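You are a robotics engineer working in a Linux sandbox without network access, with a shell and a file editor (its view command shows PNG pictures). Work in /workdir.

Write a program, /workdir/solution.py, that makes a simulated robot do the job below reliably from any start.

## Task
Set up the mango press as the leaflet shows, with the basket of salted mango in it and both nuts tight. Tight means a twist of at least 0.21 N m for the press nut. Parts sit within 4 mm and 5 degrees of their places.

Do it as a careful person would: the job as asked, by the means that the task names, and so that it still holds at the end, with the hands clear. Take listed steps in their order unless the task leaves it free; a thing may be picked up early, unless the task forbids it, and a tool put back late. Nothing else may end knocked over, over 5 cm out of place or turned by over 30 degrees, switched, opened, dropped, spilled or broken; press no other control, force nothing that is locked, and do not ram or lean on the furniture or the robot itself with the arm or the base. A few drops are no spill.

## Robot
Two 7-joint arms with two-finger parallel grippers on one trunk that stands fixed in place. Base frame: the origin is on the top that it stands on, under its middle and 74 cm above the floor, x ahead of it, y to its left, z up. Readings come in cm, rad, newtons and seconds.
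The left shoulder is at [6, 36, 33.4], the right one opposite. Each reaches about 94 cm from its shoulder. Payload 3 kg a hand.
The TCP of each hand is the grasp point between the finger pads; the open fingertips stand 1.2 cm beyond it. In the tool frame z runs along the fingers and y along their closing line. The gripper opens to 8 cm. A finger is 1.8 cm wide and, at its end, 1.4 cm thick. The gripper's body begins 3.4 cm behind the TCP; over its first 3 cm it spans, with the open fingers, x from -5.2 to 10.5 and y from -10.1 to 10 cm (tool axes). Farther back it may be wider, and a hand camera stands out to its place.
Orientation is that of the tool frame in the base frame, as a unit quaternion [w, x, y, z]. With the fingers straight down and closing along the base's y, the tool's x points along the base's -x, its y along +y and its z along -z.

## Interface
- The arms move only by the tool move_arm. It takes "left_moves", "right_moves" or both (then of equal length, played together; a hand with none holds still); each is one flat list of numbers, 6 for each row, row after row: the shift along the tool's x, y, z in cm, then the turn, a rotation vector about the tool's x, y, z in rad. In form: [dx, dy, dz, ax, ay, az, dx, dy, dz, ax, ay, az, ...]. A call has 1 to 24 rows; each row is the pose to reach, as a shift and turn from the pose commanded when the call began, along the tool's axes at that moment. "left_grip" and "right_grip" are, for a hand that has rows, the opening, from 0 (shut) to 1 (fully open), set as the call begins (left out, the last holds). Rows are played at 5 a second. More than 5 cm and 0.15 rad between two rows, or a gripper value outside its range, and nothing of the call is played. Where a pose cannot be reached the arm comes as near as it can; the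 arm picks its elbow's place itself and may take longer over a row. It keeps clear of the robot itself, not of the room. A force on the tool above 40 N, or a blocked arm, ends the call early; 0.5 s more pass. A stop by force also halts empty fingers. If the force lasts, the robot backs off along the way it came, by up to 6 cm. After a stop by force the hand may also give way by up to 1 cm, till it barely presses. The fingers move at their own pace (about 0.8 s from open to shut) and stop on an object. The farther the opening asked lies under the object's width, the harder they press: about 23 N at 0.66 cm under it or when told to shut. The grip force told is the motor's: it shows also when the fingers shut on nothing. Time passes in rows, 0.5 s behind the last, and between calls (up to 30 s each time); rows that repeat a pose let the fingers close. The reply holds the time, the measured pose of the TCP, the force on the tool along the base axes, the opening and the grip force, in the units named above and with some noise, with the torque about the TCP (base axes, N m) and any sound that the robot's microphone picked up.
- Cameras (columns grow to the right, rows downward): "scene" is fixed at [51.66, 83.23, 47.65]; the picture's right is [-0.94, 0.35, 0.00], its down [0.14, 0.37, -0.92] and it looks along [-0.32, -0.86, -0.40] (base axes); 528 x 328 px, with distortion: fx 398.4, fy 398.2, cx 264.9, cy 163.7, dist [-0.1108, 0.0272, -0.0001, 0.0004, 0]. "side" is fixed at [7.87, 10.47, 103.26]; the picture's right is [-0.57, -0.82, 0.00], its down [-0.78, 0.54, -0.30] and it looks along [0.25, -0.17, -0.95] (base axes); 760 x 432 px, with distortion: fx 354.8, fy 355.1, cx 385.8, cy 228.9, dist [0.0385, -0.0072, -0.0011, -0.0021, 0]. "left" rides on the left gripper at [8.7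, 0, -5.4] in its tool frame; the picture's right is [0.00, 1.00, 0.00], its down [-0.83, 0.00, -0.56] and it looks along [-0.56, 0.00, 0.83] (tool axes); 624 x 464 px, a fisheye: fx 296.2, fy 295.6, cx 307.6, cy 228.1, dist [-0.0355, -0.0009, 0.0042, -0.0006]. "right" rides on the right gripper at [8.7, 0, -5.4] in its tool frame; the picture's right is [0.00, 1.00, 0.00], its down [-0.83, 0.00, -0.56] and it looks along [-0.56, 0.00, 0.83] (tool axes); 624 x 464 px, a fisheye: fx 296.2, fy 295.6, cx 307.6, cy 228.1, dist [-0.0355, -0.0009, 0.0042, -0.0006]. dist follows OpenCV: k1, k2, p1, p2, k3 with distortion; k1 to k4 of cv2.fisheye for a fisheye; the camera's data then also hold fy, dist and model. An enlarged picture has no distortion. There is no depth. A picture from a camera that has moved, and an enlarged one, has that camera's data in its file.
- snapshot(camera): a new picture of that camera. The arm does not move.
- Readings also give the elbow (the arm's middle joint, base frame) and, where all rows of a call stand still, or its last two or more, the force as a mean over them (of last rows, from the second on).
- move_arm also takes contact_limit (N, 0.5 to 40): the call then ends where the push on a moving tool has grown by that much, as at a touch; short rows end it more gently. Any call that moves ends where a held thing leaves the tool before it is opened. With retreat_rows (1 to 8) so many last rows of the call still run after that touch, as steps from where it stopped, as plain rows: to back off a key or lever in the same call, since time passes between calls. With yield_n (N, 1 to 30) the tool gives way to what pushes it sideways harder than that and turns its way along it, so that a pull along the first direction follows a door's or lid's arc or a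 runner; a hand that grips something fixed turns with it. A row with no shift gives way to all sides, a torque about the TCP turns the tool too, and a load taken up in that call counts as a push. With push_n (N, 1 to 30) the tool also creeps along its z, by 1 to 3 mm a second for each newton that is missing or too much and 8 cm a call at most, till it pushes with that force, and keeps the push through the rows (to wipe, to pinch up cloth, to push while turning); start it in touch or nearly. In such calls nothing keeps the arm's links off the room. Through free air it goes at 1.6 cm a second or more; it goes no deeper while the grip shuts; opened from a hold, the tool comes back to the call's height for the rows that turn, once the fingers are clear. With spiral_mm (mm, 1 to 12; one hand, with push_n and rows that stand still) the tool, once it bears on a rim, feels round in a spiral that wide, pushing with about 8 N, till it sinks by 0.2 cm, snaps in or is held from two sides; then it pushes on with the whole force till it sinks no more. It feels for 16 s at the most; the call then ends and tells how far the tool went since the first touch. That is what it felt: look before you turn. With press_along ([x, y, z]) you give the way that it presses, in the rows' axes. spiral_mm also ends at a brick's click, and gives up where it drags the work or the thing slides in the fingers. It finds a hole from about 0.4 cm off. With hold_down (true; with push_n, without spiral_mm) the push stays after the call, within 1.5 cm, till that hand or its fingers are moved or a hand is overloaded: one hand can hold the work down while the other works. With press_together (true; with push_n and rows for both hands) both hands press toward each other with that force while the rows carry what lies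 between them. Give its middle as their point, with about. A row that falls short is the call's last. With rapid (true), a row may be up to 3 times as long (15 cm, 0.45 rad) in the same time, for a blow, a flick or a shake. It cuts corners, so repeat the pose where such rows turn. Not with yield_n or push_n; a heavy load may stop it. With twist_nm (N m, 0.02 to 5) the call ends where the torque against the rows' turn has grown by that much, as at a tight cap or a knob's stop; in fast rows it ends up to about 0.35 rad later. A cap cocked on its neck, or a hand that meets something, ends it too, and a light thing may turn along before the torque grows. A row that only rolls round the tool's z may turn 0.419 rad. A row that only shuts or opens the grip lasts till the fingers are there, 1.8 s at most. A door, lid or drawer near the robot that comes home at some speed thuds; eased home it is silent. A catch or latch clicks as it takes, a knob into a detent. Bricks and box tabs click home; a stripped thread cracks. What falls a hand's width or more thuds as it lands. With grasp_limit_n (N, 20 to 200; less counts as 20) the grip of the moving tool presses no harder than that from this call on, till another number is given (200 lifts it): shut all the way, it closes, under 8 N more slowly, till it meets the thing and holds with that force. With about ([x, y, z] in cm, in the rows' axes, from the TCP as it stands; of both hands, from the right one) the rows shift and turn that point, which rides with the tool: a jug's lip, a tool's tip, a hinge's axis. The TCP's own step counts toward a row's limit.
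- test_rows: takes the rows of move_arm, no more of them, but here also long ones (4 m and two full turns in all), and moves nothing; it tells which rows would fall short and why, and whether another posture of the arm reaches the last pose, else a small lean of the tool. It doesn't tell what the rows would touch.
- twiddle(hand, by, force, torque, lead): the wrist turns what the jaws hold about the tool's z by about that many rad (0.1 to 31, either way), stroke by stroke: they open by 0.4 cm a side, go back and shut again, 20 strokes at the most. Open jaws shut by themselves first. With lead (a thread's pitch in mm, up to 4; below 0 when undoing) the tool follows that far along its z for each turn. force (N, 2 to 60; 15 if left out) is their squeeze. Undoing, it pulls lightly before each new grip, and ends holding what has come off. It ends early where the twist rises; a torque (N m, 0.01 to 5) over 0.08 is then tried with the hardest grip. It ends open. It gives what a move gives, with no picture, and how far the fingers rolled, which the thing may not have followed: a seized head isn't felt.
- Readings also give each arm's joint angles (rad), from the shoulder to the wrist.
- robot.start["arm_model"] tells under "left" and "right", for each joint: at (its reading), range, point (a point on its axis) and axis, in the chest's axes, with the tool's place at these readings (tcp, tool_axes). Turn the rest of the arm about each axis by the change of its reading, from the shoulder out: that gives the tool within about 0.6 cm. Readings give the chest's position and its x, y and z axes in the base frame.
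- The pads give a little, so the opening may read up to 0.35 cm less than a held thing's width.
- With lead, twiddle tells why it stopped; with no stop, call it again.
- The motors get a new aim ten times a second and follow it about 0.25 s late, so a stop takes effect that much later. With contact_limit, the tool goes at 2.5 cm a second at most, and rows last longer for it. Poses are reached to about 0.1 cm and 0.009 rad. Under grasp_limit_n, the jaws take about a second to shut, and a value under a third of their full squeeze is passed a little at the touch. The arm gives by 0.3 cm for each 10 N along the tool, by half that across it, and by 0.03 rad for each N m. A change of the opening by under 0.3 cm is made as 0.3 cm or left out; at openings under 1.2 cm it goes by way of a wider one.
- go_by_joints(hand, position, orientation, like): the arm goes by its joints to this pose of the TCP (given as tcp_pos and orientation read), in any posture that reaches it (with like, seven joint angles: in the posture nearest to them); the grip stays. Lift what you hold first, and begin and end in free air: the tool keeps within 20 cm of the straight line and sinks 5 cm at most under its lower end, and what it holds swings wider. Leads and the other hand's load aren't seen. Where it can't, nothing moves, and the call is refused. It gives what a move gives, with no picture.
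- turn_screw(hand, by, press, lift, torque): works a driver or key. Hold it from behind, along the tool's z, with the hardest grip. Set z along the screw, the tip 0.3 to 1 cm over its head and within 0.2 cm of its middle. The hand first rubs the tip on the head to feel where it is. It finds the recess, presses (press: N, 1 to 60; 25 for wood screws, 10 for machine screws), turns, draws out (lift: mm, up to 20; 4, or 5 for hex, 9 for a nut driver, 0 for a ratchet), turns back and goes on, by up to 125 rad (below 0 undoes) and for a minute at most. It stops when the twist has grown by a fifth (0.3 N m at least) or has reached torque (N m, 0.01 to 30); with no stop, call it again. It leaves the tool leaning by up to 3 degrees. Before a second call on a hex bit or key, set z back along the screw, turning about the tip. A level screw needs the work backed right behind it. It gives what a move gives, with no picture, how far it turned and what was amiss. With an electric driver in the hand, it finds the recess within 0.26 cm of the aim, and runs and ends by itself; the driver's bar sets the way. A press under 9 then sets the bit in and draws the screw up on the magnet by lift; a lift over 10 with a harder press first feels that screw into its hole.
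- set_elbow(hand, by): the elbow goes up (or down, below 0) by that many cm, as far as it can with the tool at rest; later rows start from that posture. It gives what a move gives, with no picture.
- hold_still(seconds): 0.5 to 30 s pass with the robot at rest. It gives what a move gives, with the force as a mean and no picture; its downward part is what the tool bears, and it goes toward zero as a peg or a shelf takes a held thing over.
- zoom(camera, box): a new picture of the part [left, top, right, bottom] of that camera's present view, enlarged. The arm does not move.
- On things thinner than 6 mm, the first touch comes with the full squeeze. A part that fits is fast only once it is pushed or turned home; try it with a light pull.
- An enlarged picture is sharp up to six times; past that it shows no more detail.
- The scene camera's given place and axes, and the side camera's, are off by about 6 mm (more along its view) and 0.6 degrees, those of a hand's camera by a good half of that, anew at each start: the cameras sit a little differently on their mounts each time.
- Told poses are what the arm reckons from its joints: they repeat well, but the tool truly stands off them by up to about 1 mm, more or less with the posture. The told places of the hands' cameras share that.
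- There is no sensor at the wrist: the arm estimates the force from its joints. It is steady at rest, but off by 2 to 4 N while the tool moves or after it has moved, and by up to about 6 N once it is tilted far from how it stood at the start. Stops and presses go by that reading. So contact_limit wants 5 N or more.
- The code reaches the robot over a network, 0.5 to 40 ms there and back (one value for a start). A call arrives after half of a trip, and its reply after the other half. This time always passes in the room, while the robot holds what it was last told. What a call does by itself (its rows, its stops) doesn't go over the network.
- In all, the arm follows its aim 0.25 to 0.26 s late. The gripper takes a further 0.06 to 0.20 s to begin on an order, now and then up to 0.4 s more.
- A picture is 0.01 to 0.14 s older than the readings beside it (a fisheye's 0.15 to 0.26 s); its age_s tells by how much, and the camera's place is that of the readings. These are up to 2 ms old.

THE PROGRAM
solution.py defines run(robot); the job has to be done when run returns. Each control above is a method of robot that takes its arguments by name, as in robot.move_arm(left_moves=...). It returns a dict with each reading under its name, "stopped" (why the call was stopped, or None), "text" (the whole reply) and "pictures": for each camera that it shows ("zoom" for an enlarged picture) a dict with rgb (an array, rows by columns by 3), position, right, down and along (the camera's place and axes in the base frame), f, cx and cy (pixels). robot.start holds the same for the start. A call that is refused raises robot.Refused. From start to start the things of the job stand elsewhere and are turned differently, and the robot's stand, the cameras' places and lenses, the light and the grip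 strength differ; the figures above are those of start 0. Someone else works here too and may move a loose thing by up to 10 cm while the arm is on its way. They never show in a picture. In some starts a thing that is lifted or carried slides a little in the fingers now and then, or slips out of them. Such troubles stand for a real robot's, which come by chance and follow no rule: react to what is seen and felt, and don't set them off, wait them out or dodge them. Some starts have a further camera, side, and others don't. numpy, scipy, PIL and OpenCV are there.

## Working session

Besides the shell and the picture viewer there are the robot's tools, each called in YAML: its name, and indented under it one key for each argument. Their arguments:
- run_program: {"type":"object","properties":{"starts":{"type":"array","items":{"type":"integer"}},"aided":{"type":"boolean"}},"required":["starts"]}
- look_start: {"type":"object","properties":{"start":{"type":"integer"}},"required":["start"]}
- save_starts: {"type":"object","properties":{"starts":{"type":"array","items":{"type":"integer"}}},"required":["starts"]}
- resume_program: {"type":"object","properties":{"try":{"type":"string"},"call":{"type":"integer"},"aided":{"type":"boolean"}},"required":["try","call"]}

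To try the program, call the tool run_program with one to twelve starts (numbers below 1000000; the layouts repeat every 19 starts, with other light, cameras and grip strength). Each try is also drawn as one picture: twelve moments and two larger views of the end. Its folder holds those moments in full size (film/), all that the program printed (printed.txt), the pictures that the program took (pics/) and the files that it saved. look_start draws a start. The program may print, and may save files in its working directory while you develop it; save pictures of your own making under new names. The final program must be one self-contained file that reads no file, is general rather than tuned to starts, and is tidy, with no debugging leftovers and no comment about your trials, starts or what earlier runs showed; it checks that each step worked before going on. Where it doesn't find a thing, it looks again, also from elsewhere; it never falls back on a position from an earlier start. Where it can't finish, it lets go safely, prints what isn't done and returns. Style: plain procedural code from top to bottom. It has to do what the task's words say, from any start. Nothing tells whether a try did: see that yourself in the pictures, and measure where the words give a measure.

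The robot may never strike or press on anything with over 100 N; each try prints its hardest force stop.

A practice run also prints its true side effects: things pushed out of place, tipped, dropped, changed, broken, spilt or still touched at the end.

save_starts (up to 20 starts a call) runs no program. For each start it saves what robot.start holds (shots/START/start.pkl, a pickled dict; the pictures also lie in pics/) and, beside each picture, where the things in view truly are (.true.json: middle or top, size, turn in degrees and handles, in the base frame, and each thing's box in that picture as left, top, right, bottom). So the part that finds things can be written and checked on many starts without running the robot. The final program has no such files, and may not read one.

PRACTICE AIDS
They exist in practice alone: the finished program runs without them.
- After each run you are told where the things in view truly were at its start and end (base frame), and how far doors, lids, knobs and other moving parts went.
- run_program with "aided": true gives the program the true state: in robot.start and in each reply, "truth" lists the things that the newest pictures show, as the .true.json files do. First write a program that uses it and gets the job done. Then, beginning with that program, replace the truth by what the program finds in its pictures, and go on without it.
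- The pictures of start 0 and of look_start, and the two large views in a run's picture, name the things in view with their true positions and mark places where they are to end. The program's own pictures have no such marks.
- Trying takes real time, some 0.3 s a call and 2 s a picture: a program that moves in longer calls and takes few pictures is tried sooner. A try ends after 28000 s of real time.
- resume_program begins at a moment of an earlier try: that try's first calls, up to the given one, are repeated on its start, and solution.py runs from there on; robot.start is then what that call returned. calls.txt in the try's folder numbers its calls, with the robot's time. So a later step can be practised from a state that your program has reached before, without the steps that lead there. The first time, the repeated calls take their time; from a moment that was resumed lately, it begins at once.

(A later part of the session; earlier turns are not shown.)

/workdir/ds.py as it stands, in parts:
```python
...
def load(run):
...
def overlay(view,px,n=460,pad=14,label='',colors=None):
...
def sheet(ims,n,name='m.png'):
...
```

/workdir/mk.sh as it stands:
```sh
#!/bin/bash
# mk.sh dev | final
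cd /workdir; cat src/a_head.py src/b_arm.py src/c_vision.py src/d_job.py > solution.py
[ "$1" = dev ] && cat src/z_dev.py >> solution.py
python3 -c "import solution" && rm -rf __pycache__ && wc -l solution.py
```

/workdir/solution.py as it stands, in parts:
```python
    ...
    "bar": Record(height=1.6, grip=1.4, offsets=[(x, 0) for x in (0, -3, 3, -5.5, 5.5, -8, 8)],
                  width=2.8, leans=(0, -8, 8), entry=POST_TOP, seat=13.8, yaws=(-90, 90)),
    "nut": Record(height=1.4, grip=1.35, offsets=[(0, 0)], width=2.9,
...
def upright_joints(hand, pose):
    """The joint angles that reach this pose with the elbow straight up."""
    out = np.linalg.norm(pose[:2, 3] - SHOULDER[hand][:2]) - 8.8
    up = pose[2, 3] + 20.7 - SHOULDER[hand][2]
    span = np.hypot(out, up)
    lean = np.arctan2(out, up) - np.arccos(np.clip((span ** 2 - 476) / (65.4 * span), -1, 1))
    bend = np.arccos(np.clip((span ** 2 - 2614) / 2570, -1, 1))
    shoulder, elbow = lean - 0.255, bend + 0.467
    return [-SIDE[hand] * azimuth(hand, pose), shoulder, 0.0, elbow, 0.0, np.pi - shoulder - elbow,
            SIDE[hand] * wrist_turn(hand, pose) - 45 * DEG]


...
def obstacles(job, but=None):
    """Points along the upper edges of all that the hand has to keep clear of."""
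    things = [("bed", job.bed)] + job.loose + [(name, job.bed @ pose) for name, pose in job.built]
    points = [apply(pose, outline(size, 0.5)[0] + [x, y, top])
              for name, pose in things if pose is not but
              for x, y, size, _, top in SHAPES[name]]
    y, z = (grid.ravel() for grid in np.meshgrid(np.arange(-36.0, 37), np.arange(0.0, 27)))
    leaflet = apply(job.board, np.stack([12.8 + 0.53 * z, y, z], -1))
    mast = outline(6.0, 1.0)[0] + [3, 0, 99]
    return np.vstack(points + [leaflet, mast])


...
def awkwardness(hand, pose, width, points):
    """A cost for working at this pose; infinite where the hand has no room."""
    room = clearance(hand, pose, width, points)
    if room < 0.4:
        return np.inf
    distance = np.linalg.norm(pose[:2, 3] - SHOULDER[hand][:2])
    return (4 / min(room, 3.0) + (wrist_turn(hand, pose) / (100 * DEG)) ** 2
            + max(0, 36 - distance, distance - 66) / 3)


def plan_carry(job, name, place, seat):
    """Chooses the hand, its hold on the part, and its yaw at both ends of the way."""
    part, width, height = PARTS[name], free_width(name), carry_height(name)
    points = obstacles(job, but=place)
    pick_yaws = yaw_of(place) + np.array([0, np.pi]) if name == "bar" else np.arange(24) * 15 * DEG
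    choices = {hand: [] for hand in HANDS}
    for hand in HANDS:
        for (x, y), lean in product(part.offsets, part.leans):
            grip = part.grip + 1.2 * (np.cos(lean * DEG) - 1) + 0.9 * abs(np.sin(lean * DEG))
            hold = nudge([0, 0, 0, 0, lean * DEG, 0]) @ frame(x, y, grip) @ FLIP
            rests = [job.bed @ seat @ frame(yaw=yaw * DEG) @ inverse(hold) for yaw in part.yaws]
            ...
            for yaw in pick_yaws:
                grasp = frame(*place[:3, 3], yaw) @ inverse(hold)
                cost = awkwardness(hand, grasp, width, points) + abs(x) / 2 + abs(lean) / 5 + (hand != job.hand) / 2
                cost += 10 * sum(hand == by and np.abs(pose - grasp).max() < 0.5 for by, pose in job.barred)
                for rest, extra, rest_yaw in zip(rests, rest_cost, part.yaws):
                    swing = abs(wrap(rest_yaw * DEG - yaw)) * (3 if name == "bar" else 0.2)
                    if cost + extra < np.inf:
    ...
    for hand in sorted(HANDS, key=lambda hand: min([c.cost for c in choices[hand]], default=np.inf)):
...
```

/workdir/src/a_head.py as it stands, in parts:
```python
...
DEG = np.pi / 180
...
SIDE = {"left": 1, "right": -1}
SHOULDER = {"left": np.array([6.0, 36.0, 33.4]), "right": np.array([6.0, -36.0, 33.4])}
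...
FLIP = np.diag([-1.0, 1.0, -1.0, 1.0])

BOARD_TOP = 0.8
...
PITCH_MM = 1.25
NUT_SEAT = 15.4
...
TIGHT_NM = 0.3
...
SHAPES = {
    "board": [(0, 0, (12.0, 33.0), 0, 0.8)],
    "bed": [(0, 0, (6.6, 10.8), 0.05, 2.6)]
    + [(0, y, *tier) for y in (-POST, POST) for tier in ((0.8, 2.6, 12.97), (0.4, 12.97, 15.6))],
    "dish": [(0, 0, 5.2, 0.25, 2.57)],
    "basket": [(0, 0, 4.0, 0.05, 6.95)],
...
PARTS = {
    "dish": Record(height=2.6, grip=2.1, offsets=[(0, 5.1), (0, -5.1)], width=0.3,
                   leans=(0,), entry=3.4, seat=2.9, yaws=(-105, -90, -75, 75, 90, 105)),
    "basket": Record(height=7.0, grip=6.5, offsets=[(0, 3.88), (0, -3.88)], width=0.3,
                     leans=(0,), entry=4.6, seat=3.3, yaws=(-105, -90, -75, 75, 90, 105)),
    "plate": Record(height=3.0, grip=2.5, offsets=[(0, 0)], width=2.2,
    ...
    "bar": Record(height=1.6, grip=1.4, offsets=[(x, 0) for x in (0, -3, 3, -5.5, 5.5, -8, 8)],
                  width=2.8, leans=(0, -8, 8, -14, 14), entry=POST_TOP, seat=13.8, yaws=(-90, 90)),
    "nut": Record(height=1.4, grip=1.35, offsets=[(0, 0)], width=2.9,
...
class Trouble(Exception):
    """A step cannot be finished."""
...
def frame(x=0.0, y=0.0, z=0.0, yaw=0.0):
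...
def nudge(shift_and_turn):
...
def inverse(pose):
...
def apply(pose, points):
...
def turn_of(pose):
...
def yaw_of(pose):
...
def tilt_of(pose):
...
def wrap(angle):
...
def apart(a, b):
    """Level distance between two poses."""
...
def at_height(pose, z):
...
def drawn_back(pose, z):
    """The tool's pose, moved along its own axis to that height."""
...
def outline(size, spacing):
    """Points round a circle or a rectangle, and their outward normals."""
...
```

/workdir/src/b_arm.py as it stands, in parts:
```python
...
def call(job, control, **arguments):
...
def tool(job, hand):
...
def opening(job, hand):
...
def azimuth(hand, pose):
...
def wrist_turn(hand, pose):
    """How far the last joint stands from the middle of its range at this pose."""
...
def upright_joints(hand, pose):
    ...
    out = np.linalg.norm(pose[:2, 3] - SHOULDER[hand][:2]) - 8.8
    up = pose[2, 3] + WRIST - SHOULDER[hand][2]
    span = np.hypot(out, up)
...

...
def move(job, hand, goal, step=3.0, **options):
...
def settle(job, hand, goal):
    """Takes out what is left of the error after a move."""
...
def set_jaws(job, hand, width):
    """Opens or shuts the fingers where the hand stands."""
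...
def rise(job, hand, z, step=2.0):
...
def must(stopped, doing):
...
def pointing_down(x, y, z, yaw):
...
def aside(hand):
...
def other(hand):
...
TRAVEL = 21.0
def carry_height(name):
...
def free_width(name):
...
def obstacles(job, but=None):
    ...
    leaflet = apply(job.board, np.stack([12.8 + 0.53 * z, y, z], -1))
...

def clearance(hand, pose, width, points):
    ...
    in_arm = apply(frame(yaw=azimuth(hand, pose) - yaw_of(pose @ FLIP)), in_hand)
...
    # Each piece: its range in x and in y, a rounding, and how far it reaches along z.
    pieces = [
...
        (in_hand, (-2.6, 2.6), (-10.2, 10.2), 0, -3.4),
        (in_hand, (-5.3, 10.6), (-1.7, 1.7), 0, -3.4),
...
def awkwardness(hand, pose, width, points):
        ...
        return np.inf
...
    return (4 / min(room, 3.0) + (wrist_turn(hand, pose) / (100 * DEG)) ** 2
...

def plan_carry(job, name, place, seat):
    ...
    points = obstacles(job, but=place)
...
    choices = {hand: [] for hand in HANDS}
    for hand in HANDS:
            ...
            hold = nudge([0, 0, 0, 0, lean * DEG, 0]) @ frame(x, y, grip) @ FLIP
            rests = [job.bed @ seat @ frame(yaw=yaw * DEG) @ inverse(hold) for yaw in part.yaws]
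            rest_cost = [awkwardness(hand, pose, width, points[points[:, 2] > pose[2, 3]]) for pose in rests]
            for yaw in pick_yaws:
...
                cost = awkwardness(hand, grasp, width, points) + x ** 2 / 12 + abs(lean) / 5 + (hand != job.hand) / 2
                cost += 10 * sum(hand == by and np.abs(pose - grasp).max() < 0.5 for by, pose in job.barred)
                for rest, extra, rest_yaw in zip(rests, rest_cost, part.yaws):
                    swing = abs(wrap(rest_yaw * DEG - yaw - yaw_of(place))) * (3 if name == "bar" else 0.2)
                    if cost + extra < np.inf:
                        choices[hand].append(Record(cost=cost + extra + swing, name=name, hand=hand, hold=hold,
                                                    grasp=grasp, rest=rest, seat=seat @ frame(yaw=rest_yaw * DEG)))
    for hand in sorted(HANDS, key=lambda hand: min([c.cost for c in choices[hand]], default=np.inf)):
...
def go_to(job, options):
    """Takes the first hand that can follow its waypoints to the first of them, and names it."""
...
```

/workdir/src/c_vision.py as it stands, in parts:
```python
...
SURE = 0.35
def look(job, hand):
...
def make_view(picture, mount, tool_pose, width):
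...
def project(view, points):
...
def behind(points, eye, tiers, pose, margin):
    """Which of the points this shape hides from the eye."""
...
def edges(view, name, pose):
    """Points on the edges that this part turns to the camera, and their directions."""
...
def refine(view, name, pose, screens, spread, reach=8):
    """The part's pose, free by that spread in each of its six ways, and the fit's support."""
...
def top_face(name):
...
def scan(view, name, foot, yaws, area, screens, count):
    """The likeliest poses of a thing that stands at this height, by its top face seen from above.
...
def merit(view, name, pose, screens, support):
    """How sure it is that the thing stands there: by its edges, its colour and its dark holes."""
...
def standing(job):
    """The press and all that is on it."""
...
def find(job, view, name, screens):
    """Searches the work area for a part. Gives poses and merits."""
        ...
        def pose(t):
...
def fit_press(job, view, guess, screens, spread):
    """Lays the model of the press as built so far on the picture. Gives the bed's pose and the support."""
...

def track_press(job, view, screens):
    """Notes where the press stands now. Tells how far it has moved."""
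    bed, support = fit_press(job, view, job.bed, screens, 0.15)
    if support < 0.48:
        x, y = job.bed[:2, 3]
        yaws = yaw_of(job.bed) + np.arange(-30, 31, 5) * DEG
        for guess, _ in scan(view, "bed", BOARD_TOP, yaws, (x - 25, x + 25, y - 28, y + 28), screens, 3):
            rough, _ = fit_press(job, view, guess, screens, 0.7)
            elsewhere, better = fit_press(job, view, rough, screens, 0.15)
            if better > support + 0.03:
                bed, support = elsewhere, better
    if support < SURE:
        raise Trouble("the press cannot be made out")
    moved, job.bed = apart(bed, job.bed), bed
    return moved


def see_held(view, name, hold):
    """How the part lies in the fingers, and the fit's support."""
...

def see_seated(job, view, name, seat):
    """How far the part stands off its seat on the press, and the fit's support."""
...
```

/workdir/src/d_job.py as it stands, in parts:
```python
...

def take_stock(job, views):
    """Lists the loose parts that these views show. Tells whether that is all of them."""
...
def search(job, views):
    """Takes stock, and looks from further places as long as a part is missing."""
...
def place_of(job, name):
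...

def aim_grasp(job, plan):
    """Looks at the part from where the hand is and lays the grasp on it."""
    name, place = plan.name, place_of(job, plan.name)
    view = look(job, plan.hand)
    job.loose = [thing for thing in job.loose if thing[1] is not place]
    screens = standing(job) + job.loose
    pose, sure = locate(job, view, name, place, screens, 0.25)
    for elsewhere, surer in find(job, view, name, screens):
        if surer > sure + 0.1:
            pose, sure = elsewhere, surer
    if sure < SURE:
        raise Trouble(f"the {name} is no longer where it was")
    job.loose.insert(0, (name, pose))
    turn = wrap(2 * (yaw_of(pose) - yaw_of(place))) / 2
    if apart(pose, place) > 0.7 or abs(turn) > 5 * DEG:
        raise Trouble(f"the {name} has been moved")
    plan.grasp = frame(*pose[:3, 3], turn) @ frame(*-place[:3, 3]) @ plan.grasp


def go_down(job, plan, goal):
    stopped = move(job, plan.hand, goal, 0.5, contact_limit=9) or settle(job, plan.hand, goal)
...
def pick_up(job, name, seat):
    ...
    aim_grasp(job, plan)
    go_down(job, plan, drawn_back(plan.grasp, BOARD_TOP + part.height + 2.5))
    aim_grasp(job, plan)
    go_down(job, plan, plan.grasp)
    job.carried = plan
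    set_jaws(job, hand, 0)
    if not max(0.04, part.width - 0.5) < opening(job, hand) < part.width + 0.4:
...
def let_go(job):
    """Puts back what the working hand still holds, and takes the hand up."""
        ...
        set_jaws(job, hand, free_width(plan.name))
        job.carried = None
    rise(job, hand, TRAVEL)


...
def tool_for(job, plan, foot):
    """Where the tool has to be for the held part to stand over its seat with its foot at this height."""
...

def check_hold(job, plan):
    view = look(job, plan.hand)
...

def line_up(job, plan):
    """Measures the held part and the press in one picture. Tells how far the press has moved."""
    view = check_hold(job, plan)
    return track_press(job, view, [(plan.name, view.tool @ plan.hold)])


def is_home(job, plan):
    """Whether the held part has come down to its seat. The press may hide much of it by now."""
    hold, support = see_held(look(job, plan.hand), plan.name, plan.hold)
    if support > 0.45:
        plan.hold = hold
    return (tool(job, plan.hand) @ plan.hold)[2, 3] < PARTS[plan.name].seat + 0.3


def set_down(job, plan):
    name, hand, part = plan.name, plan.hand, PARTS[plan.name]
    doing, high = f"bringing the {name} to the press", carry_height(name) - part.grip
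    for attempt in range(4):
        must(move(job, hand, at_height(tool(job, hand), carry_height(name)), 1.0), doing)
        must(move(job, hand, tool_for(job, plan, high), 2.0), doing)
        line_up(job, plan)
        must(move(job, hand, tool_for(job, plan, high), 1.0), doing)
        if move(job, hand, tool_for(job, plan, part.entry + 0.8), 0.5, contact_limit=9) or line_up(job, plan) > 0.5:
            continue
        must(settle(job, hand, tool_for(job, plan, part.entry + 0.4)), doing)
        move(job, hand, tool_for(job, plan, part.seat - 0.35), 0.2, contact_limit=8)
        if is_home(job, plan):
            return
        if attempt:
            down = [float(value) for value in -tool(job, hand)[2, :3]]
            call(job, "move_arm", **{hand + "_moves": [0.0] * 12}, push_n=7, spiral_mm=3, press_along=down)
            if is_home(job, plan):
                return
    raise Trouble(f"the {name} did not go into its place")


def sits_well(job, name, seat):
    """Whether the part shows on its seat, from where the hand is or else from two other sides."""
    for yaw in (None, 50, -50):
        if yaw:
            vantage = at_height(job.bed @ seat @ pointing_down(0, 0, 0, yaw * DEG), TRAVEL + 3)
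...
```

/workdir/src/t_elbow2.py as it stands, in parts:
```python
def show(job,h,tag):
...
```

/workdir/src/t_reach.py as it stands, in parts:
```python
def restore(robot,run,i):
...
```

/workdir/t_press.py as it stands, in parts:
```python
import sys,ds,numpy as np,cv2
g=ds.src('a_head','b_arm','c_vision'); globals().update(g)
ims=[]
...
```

```bash
cd /workdir
python3 - <<'E'
def sub(p,*pairs):
    s=open(p).read()
    for a,b in pairs:
        assert s.count(a)==1,(p,a,s.count(a))
        s=s.replace(a,b)
    open(p,'w').write(s)
sub('src/a_head.py',("width=2.8, leans=(0, -8, 8),","width=2.8, leans=(0, -8, 8, -14, 14),"))
sub('src/b_arm.py',
("""    mast = outline(6.0, 1.0)[0] + [3, 0, 99]
    return np.vstack(points + [leaflet, mast])""","""    mast = [outline(6.0, 1.0)[0] + [3, 0, z] for z in (12, 24, 36)]
    return np.vstack(points + mast + [leaflet])"""),
("""    # Each piece: its range in x and in y, a rounding, and how far it reaches along z.
    pieces = [
        (in_hand, (-0.9, 0.9), (-width / 2 - 1.4, width / 2 + 1.4), 0, 1.2),
        (in_hand, (-1.2, 1.2), (-width / 2 - 2.8, width / 2 + 2.8), 0, -0.6),
""","""    in_finger = np.where([False, True, False], np.abs(in_hand) - width / 2, in_hand)
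    # Each piece: its range in x and in y, a rounding, and how far it reaches along z.
    pieces = [
        (in_finger, (-0.9, 0.9), (-1.0, 1.4), 0, 1.2),
        (in_finger, (-1.2, 1.2), (-1.0, 2.8), 0, -0.6),
"""),
("""    distance = np.linalg.norm(pose[:2, 3] - SHOULDER[hand][:2])
    return (4 / min(room, 3.0) + (wrist_turn(hand, pose) / (100 * DEG)) ** 2
            + max(0, 36 - distance, distance - 66) / 3)""",
"""    distance = np.linalg.norm((pose @ frame(z=-WRIST))[:2, 3] - SHOULDER[hand][:2])
    return (4 / min(room, 3.0) + (wrist_turn(hand, pose) / (100 * DEG)) ** 2
            + max(0, 36 - distance, distance - 66) / 3 + 10 * (distance < 32))"""),
("up = pose[2, 3] + 20.7 - SHOULDER","up = pose[2, 3] + WRIST - SHOULDER"),
("""    pick_yaws = yaw_of(place) + np.array([0, np.pi]) if name == "bar" else np.arange(24) * 15 * DEG
""","""    pick_yaws = np.arange(0, 360, 180 if name == "bar" else 15) * DEG
"""),
("grasp = frame(*place[:3, 3], yaw) @ inverse(hold)","grasp = place @ frame(yaw=yaw) @ inverse(hold)"),
("+ abs(x) / 2 + abs(lean) / 5 +","+ x ** 2 / 12 + abs(lean) / 5 +"),
("abs(wrap(rest_yaw * DEG - yaw)) *","abs(wrap(rest_yaw * DEG - yaw - yaw_of(place))) *"),
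)
sub('src/a_head.py',("FLIP = np","WRIST = 20.7\nFLIP = np"))
E
grep -n "yaw_of\|frame(" src/d_job.py | head -30
```

```text
15:        vantage = job.bed @ pointing_down(0, 0, z - BOARD_TOP, yaw * DEG * SIDE[hand]) @ frame(ahead)
91:    turn = wrap(2 * (yaw_of(pose) - yaw_of(place))) / 2
94:    plan.grasp = frame(*pose[:3, 3], turn) @ frame(*-place[:3, 3]) @ plan.grasp
147:    return frame(z=foot - PARTS[plan.name].seat) @ job.bed @ plan.seat @ inverse(plan.hold)
261:            pose = put_on(job, name, frame(0, y, PARTS[name].seat - BOARD_TOP))
```

```bash
cd /workdir && cat t_det2.py | head -40; cat > sub.py <<'E'
def sub(p,*pairs):
    s=open(p).read()
    for a,b in pairs:
        assert s.count(a)==1,(p,a,s.count(a))
        s=s.replace(a,b)
    open(p,'w').write(s)
def func(p,name,new):
    import re
    s=open(p).read(); m=re.search(r'^def %s\(.*?(?=^\S|\Z)'%name,s.replace('\ndef ','\ndef '),re.S|re.M)
    i=s.index('def %s('%name); m=re.search(r'\n\n\n(?=\S)|\Z',s[i:]); j=i+m.start()
    open(p,'w').write(s[:i]+new.strip('\n')+(s[j:] if s[j:] else '\n'))
E
python3 - <<'E'
from sub import *
func('src/c_vision.py','locate','''
def leaning(view, name, pose, way, angle):
    """The pose of a part tipped up on its edge, with its top where the view shows that of the level one."""
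    _, _, size, _, top = SHAPES[name][0]
    tipped = pose @ nudge([0, 0, 0, angle * np.cos(way), angle * np.sin(way), 0])
    tipped[2, 3] += pose[2, 3] - apply(tipped, outline(size, 0.5)[0])[:, 2].min()
    old, new = (apply(each, np.array([0, 0, top])) - view.eye[:3, 3] for each in (pose, tipped))
    return frame(*(old * new[2] / old[2] - new)) @ tipped


def locate(job, view, name, guess, screens, spread):
    """Lays the model of a loose part on the picture, near the guess. Gives its pose and merit.

    A part that has fallen may lean on its neighbour; that is tried where a level one fits badly.
    """
    x, y, _ = np.abs(apply(inverse(job.board), guess[:3, 3]))
    level = frame(*guess[:2, 3], BOARD_TOP if x < 12.5 and y < 33.5 else 0, yaw_of(guess))
    turn = 0 if np.isscalar(SHAPES[name][0][2]) else spread / 12
    reach = round(np.clip(2.5 * spread * view.lens["f"] / np.linalg.norm(view.eye[:3, 3] - guess[:3, 3]), 5, 18))
    pose, support = refine(view, name, level, screens, [spread, spread, 0.03, 0, 0, turn], reach)
    found = [(pose, merit(view, name, pose, screens, support))]
    guesses = [guess] if tilt_of(guess) > 2 * DEG else []
    if 0.12 < found[0][1] < 0.5:
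        guesses += [leaning(view, name, pose, way * DEG, 13 * DEG) for way in range(0, 360, 45)]
    for pose in guesses:
        for scale in (1, 0.4):
            pose, support = refine(view, name, pose, screens, scale * np.array([0.3, 0.3, 0.2, 0.07, 0.07, turn]), reach)
        lowest = apply(pose, outline(SHAPES[name][0][2], 0.5)[0])[:, 2].min()
        if tilt_of(pose) > 3 * DEG and abs(lowest - level[2, 3]) < 0.5:
            found.append((pose, merit(view, name, pose, screens, support) - 0.08))
    return max(found, key=lambda hit: hit[1])
''')
E
cat > t_tilt.py <<'E'
import sys,ds,numpy as np,cv2,time
g=ds.src('a_head','b_arm','c_vision'); globals().update(g)
name=sys.argv[1]; ims=[]
for a in sys.argv[2:]:
  run,idx=a.split(':'); L=ds.load('runs/'+run)
  for i in idx.split(','):
    l=L[int(i)-1]; v=make_view(ds.pic(l),l['mount'],l['tool'],l['opening'])
    job=Record(board=l['board'],bed=l['bed'],built=l['built'])
    T=[(p,t) for n,p,t in l['T'] if n==name]; t0=time.time()
    hits=sorted(find(job,v,name,standing(job)),key=lambda h:-h[1])
    mid=lambda p:apply(p,np.array([0,0,PARTS[name].height/2]))
    print(i,l['tag'],f'{time.time()-t0:.1f}s',[(np.round(mid(p),1).tolist(),round(tilt_of(p)/DEG),round(float(s),2)) for p,s in hits[:2]],'true',[(np.round(p[:3,3]+[0,0,PARTS[name].height/2],1).tolist(),t) for p,t in T])
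    if hits:
        p=hits[0][0]; ims.append(ds.overlay(v,project(v,apply(p,edges(v,name,p)[0])),n=340,label=i))
ds.sheet(ims[:8],4)
E
python3 t_tilt.py basket 021_start33:19,20,21,22,23,24,25,26
```

```text
from t_ov import *
tags=tuple(sys.argv[1].split(','))
R={}; t0=time.time(); ims=[]
for r in RUNS:
  for l in load('runs/'+r):
    if not l['tag'].endswith(tags) or (r,l['hand']) not in M: continue
    v=V(l); job=Record(bed=l['bed'] if l['bed'] is not None else truth(l,'bed')[0],built=l['built']); job.board=at_height(job.bed,0)
    for n in PARTS if l['tag']=='survey' else [l['name']]:
        tr=[p for p in truth(l,n) if p[2,3]<1.5]
        F=find(job,v,n,standing(job))
        near=[p for p in tr if (p[1,3]>job.bed[1,3])==(l['hand']=='left')] if l['tag']=='survey' else sorted(tr,key=lambda p:apart(p,l['tool']))[:1]
        for p in near:
            ok=[(s,apart(p,q)) for q,s in F if apart(p,q)<.5]
            s,e=max(ok,default=(0,9)); R.setdefault(n,[[],[],[]])[0].append(s); R[n][2].append(e)
            if s<.35: 
                print('weak',r,l['hand'],n,p[:2,3],round(s,2)); pts=apply(p,edges(v,n,p)[0]); ims.append(overlay(v,project(v,pts[::4]),300,label=f'T {n} {s:.2f}'))
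        s,q=max([(s,q) for q,s in F if all(apart(p,q)>2 for p in tr)],default=(0,None),key=lambda a:a[0]); R.setdefault(n,[[],[],[]])[1].append(s)
        if s>.3: pts=apply(q,edges(v,n,q)[0]); ims.append(overlay(v,project(v,pts[::4]),300,label=f'F {n} {s:.2f}'))
for n,(a,b,e) in R.items(): print(n,'true',np.sort(a)[:5].round(2),np.median(a).round(2),'false',np.sort(b)[::-1][:5].round(2),'err',np.sort(e)[::-1][:3].round(2))
print(time.time()-t0)
if ims: sheet(ims[:30],6)
19 aim_grasp 0.6s [([35.4, -13.7, 5.0], 11, 0.55), ([33.0, -0.0, 4.3], 0, 0.08)] true [([35.3, -13.9, 5.0], 11)]
20 survey 0.9s [([35.5, -13.5, 5.4], 13, 0.37), ([32.3, -14.5, 4.3], 0, 0.22)] true [([35.3, -13.9, 5.0], 11)]
21 survey 0.9s [([35.4, -13.8, 5.1], 11, 0.47), ([33.2, -13.2, 4.3], 0, 0.21)] true [([35.3, -13.9, 5.0], 11)]
22 aim_grasp 0.5s [([35.4, -13.8, 5.0], 11, 0.55), ([33.0, -0.1, 4.3], 0, 0.08)] true [([35.3, -13.9, 5.0], 11)]
23 survey 0.9s [([35.4, -13.5, 5.4], 13, 0.35), ([32.3, -14.4, 4.3], 0, 0.23)] true [([35.3, -13.9, 5.0], 11)]
24 survey 1.0s [([35.4, -13.8, 5.1], 11, 0.47), ([33.1, -13.2, 4.3], 0, 0.21)] true [([35.3, -13.9, 5.0], 11)]
25 search 0.7s [([35.4, -13.7, 5.0], 11, 0.55), ([34.2, -13.9, 4.3], 0, 0.31)] true [([35.3, -13.9, 5.0], 11)]
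26 aim_grasp 0.5s [([35.4, -13.7, 5.0], 11, 0.54), ([32.9, -0.1, 4.3], 0, 0.08)] true [([35.3, -13.9, 5.0], 11)]
```

View /workdir/m.png

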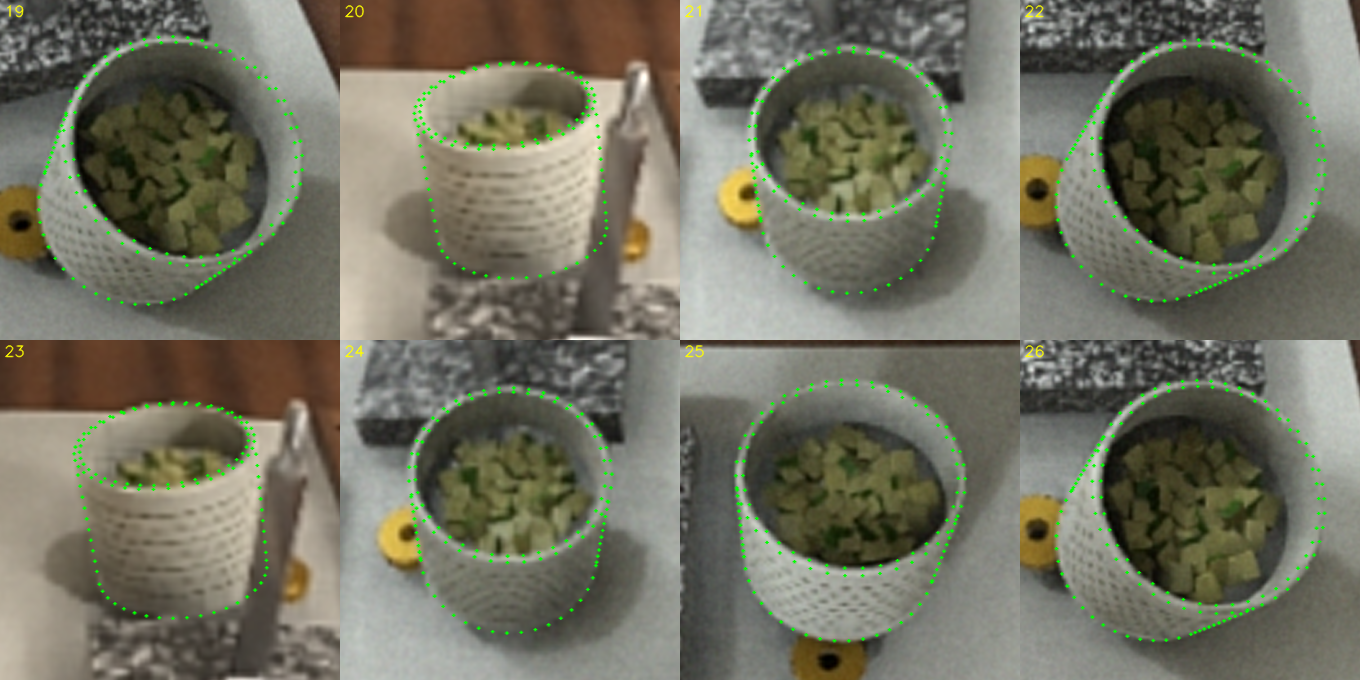

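```bash
cd /workdir && grep twiddle runs/021_start28/calls.txt | head -4; grep twiddle runs/021_start24/calls.txt | head -4; cat > src/t_twist.py <<'E'

def run(robot):
    job=Record(robot=robot,readings=robot.start,hand='left',board=None); h='left'
    def yaw():
        call(job,'hold_still',seconds=0.5)
        r=call(job,'snapshot',camera=h)
        return [(t['yaw'],t['centre']) for t in r['truth'] if t['name']=='press nut' and t['centre'][2]>10]
    def tz(): return -job.readings[h+'_wrist_torque'][2]*-1
    def roll(a,**k):
        return call(job,'move_arm',**{h+'_moves':[0,0,0,0,0,a]*4},**k)
    print('after twiddle',yaw(),job.readings[h+'_tcp_pos'],job.readings[h+'_joint angles'])
    here=tool(job,h); settle(job,h,at_height(here,16.9))
    for sign,n in ((1,16),(-1,22)):
        roll(0.05*sign); print('free',tz()); roll(0.05*sign); print('free',tz())
        set_jaws(job,h,0); call(job,'hold_still',seconds=0.5); print('shut',tz(),job.readings[h+'_gripper_force']); y0=yaw_of(tool(job,h))
        for k in range(n):
            roll(0.025*sign); t=tz()
            print(f"{(yaw_of(tool(job,h))-y0)/DEG:.1f}:{t}",*([y[0] for y in yaw()]+[tz()] if k%3==2 else []),end=' | ')
            if abs(t)>0.6: break
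        set_jaws(job,h,4.5); call(job,'hold_still',seconds=0.5); print('\nopen',tz(),yaw())
E
cat src/a_head.py src/b_arm.py src/c_vision.py src/d_job.py src/z_dev.py src/t_twist.py > solution.py
```

```text
275 407.6 s twiddle
280 479.5 s twiddle
285 559.6 s twiddle
290 581.6 s twiddle
395 619.7 s twiddle
400 690.3 s twiddle
404 720.4 s twiddle
409 732.6 s twiddle
```

resume_program:
  try: "021_start28"
  call: 285
  aided: true

```text
start 28: the program ran to its end; ended at 640 s after 80 calls; force stops 0; side effects: none; picture: runs/024_start28/film.png
truly, at the start (base frame, cm): brine dish middle [38.2, 12.8, 2.1], turned -90.0 degrees; mango basket middle [38.8, -26.2, 4.3], turned -90.0 degrees; pressing plate middle [27.5, 13.2, 2.3], turned 171.0 degrees; pressure block middle [38.3, 21.9, 3.5], turned -70.0 degrees; press bar middle [23.8, -28.9, 1.6], turned -90.0 degrees; press nut middle [43.3, -35.7, 1.5], turned -82.0 degrees; press nut middle [31.5, -28.1, 1.5], turned 119.0 degrees; mango press leaflet middle [58.6, 3.4, 13.3], turned -87.0 degrees; press bed middle [33.0, -6.7, 8.6], turned -90.0 degrees; press work board middle [33.0, -6.7, 0.4], turned -90.0 degrees
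truly, at the end (base frame, cm): brine dish middle [33.1, -6.5, 4.2], turned -121.0 degrees; mango basket middle [33.1, -6.5, 6.8], turned -60.0 degrees; pressing plate middle [33.1, -6.5, 10.0], turned -166.0 degrees; pressure block middle [33.1, -6.6, 12.0], turned -49.0 degrees; press bar middle [33.1, -6.5, 14.6], turned -90.0 degrees; press nut middle [43.3, -35.7, 1.5], turned -82.0 degrees; press nut middle [33.0, 1.3, 16.1], turned 106.0 degrees; press bed middle [33.0, -6.5, 8.6], turned -90.0 degrees; press work board middle [33.0, -6.7, 0.4], turned -90.0 degrees; mango press leaflet middle [58.6, 3.4, 13.3], turned -87.0 degrees
after twiddle [(100.0, [33.0, 1.2, 16.1])] [33.01, 1.16, 16.87] [0.492, -0.03, 0.421, 2.59, 0.026, 0.581, -1.309]
free 0.05
free -0.01
shut 0.03 43.9
-0.9:0.34 | -2.3:0.41 | -3.6:0.4 97.0 0.28 | -5.3:0.33 | -6.8:0.22 | -8.4:0.3 97.0 0.22 | -9.7:0.27 | -11.1:0.27 | -12.6:0.19 97.0 0.22 | -14.1:0.28 | -15.9:0.24 | -17.2:0.07 97.0 0.09 | -18.9:0.14 | -19.8:0.07 | -21.4:0.11 97.0 0.0 | -23.1:-0.06 | 
open 0.03 [(97.0, [33.0, 1.3, 16.1])]
free -0.03
free 0.02
shut -0.04 43.4
1.1:-0.2 | 2.4:-0.21 | 4.1:-0.12 97.0 -0.04 | 5.5:-0.14 | 7.1:-0.18 | 8.3:-0.07 97.0 -0.04 | 9.9:-0.09 | 11.3:-0.08 | 12.7:-0.11 98.0 0.01 | 14.2:-0.06 | 15.8:0.05 | 17.3:0.02 98.0 0.08 | 18.8:0.02 | 20.0:-0.08 | 21.3:-0.13 98.0 0.01 | 22.4:-0.28 | 24.1:-0.19 | 25.3:-0.22 100.0 -0.11 | 26.9:-0.09 | 28.6:-0.16 | 30.0:-0.12 105.0 -0.22 | 31.5:-0.12 | 
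open 0.09 [(106.0, [33.0, 1.3, 16.1])]
```

resume_program:
  try: "021_start24"
  call: 404
  aided: true

```text
start 24: the program ran to its end; ended at 803 s after 81 calls; force stops 0; side effects: none; picture: runs/025_start24/film.png
truly, at the start (base frame, cm): brine dish middle [38.2, 22.8, 2.1], turned -90.0 degrees; mango basket middle [38.8, -16.2, 4.3], turned -90.0 degrees; pressing plate middle [26.5, 19.8, 2.3], turned 81.0 degrees; pressure block middle [22.1, 10.9, 3.5], turned -45.0 degrees; press bar middle [23.8, -26.6, 1.6], turned 55.0 degrees; press nut middle [23.1, -2.6, 1.5], turned 125.0 degrees; press nut middle [33.6, -26.1, 1.5], turned 171.0 degrees; mango press leaflet middle [57.9, 9.7, 13.3], turned -89.0 degrees; press bed middle [33.0, 3.3, 8.6], turned -90.0 degrees; press work board middle [33.0, 3.3, 0.4], turned -90.0 degrees
truly, at the end (base frame, cm): brine dish middle [33.0, 3.5, 4.2], turned -77.0 degrees; mango basket middle [33.0, 3.5, 6.8], turned -90.0 degrees; pressing plate middle [33.0, 3.5, 10.0], turned 106.0 degrees; pressure block middle [33.0, 3.5, 12.0], turned -9.0 degrees; press bar middle [33.0, 3.5, 14.6], turned 90.0 degrees; press nut middle [23.1, -2.6, 1.5], turned 125.0 degrees; press nut middle [33.0, 11.3, 16.1], turned 159.0 degrees; press bed middle [33.0, 3.5, 8.6], turned -90.0 degrees; press work board middle [33.0, 3.3, 0.4], turned -90.0 degrees; mango press leaflet middle [57.9, 9.7, 13.3], turned -89.0 degrees
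after twiddle [(154.0, [33.0, 11.2, 16.1])] [32.99, 11.12, 17.05] [1.04, -0.244, -0.323, 2.817, -0.154, 0.565, -0.939]
free 0.08
free 0.0
shut 0.0 20.8
-1.4:0.2 | -2.8:0.24 | -4.3:0.33 154.0 0.29 | -5.7:0.21 | -7.2:0.18 | -8.5:0.28 154.0 0.21 | -10.1:0.09 | -11.4:-0.07 | -12.9:0.07 154.0 0.02 | -14.5:0.07 | -16.2:0.19 | -17.3:0.0 154.0 -0.08 | -18.6:-0.04 | -20.4:0.07 | -21.8:-0.01 154.0 -0.08 | -22.7:0.21 | 
open 0.06 [(154.0, [33.0, 11.2, 16.1])]
free 0.02
free -0.05
shut -0.04 21.0
0.9:-0.24 | 2.5:-0.15 | 3.8:-0.1 154.0 -0.07 | 5.2:-0.19 | 6.6:-0.09 | 8.3:-0.1 154.0 -0.14 | 9.7:-0.1 | 11.0:-0.11 | 12.5:0.11 154.0 0.22 | 13.9:-0.07 | 15.5:0.1 | 16.8:0.05 154.0 0.18 | 18.2:-0.04 | 20.0:0.05 | 21.4:0.0 154.0 0.09 | 22.7:0.04 | 24.0:-0.02 | 25.3:-0.08 154.0 0.1 | 26.5:-0.19 | 28.2:-0.18 | 29.4:-0.24 158.0 -0.24 | 31.0:-0.13 | 
open 0.03 [(159.0, [33.0, 11.3, 16.1])]
```

```bash
cd /workdir
python3 - <<'E'
from sub import *
p='src/c_vision.py'
func(p,'track_press','''
def track_press(job, view, screens):
    """Notes where the press stands now. Tells whether it could be made out."""
    bed, support = fit_press(job, view, job.bed, screens, 0.15)
    if support < 0.45:
        x, y = job.bed[:2, 3]
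        yaws = yaw_of(job.bed) + np.arange(-30, 31, 5) * DEG
        for guess, _ in scan(view, "bed", BOARD_TOP, yaws, (x - 15, x + 15, y - 20, y + 20), screens, 3):
            rough, _ = fit_press(job, view, guess, screens, 0.7)
            elsewhere, better = fit_press(job, view, rough, screens, 0.15)
            if better > max(support + 0.03, 0.42):
                bed, support = elsewhere, better
    if support > SURE:
        job.bed = bed
    return support > SURE
''')
func(p,'see_seated','''
def shows_seated(job, view, name, seat):
    """Whether the picture shows the part on its seat on the press."""
    if not track_press(job, view, [(name, job.bed @ seat)]):
        return False
    pose, support = refine(view, name, job.bed @ seat, standing(job), [0.1, 0.1, 0.3, 0.02, 0.02, 0.01], 14)
    error = inverse(job.bed @ seat) @ pose
    return support > 0.42 and apart(error, np.eye(4)) < 0.4 and error[2, 3] < 0.45 and tilt_of(error) < 5 * DEG
''')
p='src/d_job.py'
func(p,'take_stock','''
def overlaps(name, pose, things):
    """Whether a part at this pose would take up room that one of those things has."""
    feet, sky = apply(pose, top_face(name)) * [1, 1, 0], frame(*pose[:2, 3], 1000)
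    return any(behind(feet, sky, SHAPES[kind], there, 0).mean() > (0.05 if kind == name else 0.25)
               for kind, there in things)


def take_stock(job, views):
    """Lists the loose parts that these views show. Tells whether all of them showed well."""
    job.loose, complete = [], True
    for name in ("basket", "plate", "bar", "dish", "block", "nut"):
        wanted = (2 if name == "nut" else 1) - sum(name == built for built, _ in job.built)
        hits = [hit for view in views if wanted for hit in find(job, view, name, standing(job) + job.loose)]
        for pose, sure in sorted(hits, key=lambda hit: -hit[1]):
            if wanted and sure > SURE and not overlaps(name, pose, job.loose):
                job.loose.append((name, pose))
                wanted -= 1
                complete &= sure > SURE + 0.08
        complete &= not wanted
    return complete
''')
func(p,'aim_grasp','''
def aim_grasp(job, plan):
    """Looks at the part from where the hand is and lays the grasp on it."""
    name, place = plan.name, place_of(job, plan.name)
    view = look(job, plan.hand)
    job.loose = [thing for thing in job.loose if thing[1] is not place]
    screens = standing(job) + job.loose
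    pose, sure = locate(job, view, name, place, screens, 0.25)
    for elsewhere, surer in find(job, view, name, screens):
        if surer > sure + 0.1 and not overlaps(name, elsewhere, job.loose):
            pose, sure = elsewhere, surer
    if sure < SURE:
        raise Trouble(f"the {name} is no longer where it was")
    if np.dot(pose[:, 0], place[:, 0]) < 0:
        pose = pose @ frame(yaw=np.pi)
    job.loose.insert(0, (name, pose))
    if apart(pose, place) > 0.7 or np.linalg.norm(turn_of(pose @ inverse(place))) > 5 * DEG:
        raise Trouble(f"the {name} has been moved")
    plan.grasp = pose @ inverse(place) @ plan.grasp
''')
sub(p,("go_down(job, plan, drawn_back(plan.grasp, BOARD_TOP + part.height + 2.5))","go_down(job, plan, plan.grasp @ frame(z=part.grip - part.height - 2.5))"),
("""    job.carried = plan
""","""    job.carried, plan.place = plan, job.loose.pop(0)[1]
"""),
("""        job.carried = None
    rise""","""        job.carried = None
        job.loose.insert(0, (plan.name, plan.place))
    rise"""))
s=open(p).read()
i=s.index('def check_hold'); j=s.index('def run(robot)')
s=s[:i]+'''def line_up(job, plan):
    """Measures the held part and the press in one picture. Tells how far the press has moved."""
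    view, before = look(job, plan.hand), job.bed
    plan.hold, support = see_held(view, plan.name, plan.hold)
    if opening(job, plan.hand) < 0.04 or support < SURE:
        raise Trouble(f"the {plan.name} does not lie in the fingers as it should")
    if not track_press(job, view, [(plan.name, view.tool @ plan.hold)]):
        raise Trouble("the press cannot be made out")
    return apart(job.bed, before)


def is_home(job, plan):
    """Whether the held part has come down to its seat. The press may hide much of it by now."""
    hold, support = see_held(look(job, plan.hand), plan.name, plan.hold)
    if support > 0.45:
        plan.hold = hold
    return (tool(job, plan.hand) @ plan.hold)[2, 3] < PARTS[plan.name].seat + 0.3


def lower_home(job, plan):
    """Carries the part over its seat and lowers it till it rests there."""
    name, hand, part = plan.name, plan.hand, PARTS[plan.name]
    doing, high, low = f"bringing the {name} to the press", carry_height(name) - part.grip, part.entry + 0.8
    # The bar would hide the press from the camera, so it halts beside it for the pictures.
    beside = frame(6.0 if name == "bar" else 0)
    for attempt in range(4):
        must(move(job, hand, at_height(tool(job, hand), carry_height(name)), 1.0), doing)
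        must(move(job, hand, beside @ tool_for(job, plan, high), 2.5), doing)
        line_up(job, plan)
        must(move(job, hand, beside @ tool_for(job, plan, high), 1.0), doing)
        if (move(job, hand, beside @ tool_for(job, plan, low), 0.5, contact_limit=9) or line_up(job, plan) > 0.5
                or move(job, hand, tool_for(job, plan, low), 0.5, contact_limit=9)):
            continue
        must(settle(job, hand, tool_for(job, plan, part.entry + 0.4)), doing)
        move(job, hand, tool_for(job, plan, part.seat - 0.35), 0.2, contact_limit=8)
        if is_home(job, plan):
            return
        if attempt:
            down = [float(value) for value in -tool(job, hand)[2, :3]]
            call(job, "move_arm", **{hand + "_moves": [0.0] * 12}, push_n=7, spiral_mm=3, press_along=down)
            if is_home(job, plan):
                return
    raise Trouble(f"the {name} did not go into its place")


def set_down(job, plan):
    lower_home(job, plan)
    set_jaws(job, plan.hand, PARTS[plan.name].width + 1.2)
    job.carried = None
    must(rise(job, plan.hand, max(TRAVEL, tool(job, plan.hand)[2, 3] + 5)), f"leaving the {plan.name}")


def sits_well(job, name, seat):
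    """Whether the part shows on its seat, from where the hand is or else from two other sides."""
    if shows_seated(job, look(job, job.hand), name, seat):
        return True
    for yaw in (50, -50):
        vantage = pointing_down(*(job.bed @ seat)[:2, 3], TRAVEL + 3, yaw * DEG)
        hand = go_to(job, [(hand, [vantage]) for hand in (job.hand, other(job.hand))])
        if hand and shows_seated(job, look(job, hand), name, seat):
            return True
    return False


def run_down(job, hand, grip):
    """Turns the nut on for a few turns. Tells whether the twist rose to that of a tight nut."""
    must(move(job, hand, grip, 0.4, contact_limit=8) or settle(job, hand, grip), "reaching for the nut on its post")
    stopped = call(job, "twiddle", hand=hand, by=17.5, lead=PITCH_MM, torque=TIGHT_NM)["stopped"] or ""
    if "hold nothing" in stopped:
        raise Trouble("the nut has come off its post")
    return "twist" in stopped


def tighten(job, start):
    """Screws the nut down from the top of its post till it has been felt tight twice. Gives its pose there."""
    seat = at_height(start, NUT_SEAT - BOARD_TOP)

    def grip(hand, z=NUT_SEAT + 1.7):
        axis = job.bed @ seat
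        return pointing_down(*axis[:2, 3], z, azimuth(hand, axis) - SIDE[hand] * 60 * DEG)

    hand = go_to(job, [(hand, [grip(hand, TRAVEL), grip(hand)]) for hand in (job.hand, other(job.hand))])
    if not hand:
        raise Trouble("neither hand can get at the nut on its post")
    set_jaws(job, hand, free_width("nut"))
    track_press(job, look(job, hand), [("nut", job.bed @ start)])
    must(settle(job, hand, grip(hand, TRAVEL)), "reaching for the nut on its post")
    felt_tight = 0
    for _ in range(7):
        felt_tight += run_down(job, hand, grip(hand))
        if felt_tight == 2:
            break
    must(rise(job, hand, TRAVEL, 1.0), "leaving the nut")
    if not (felt_tight and sits_well(job, "nut", seat)):
        raise Trouble("the nut did not come down tight")
    return seat


def build(job, name, y):
    """Puts one part on the press, with fresh tries where something goes wrong."""
    seat, brought = frame(0, y, PARTS[name].seat - BOARD_TOP, 90 * DEG), False
    for tries_left in range(11, -1, -1):
        try:
            if not (brought and sits_well(job, name, seat)):
                plan = pick_up(job, name, seat)
                brought = True
                set_down(job, plan)
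                if not sits_well(job, name, seat):
                    raise Trouble(f"the {name} does not sit in its place")
            job.built.append((name, tighten(job, seat) if name == "nut" else seat))
            return
        except Trouble as trouble:
            if not tries_left:
                raise
            print(f"Trying the {name} again: {trouble}.")
            let_go(job)


'''+s[j:]
open(p,'w').write(s)
sub('src/b_arm.py',("rests = [job.bed @ seat @ frame(yaw=yaw * DEG) @ inverse(hold) for yaw in part.yaws]","rests = [job.bed @ frame(*seat[:3, 3], yaw * DEG) @ inverse(hold) for yaw in part.yaws]"),
("seat=seat @ frame(yaw=rest_yaw * DEG)))","seat=frame(*seat[:3, 3], rest_yaw * DEG)))"))
E
./mk.sh dev
```

```text
1140 solution.py
```

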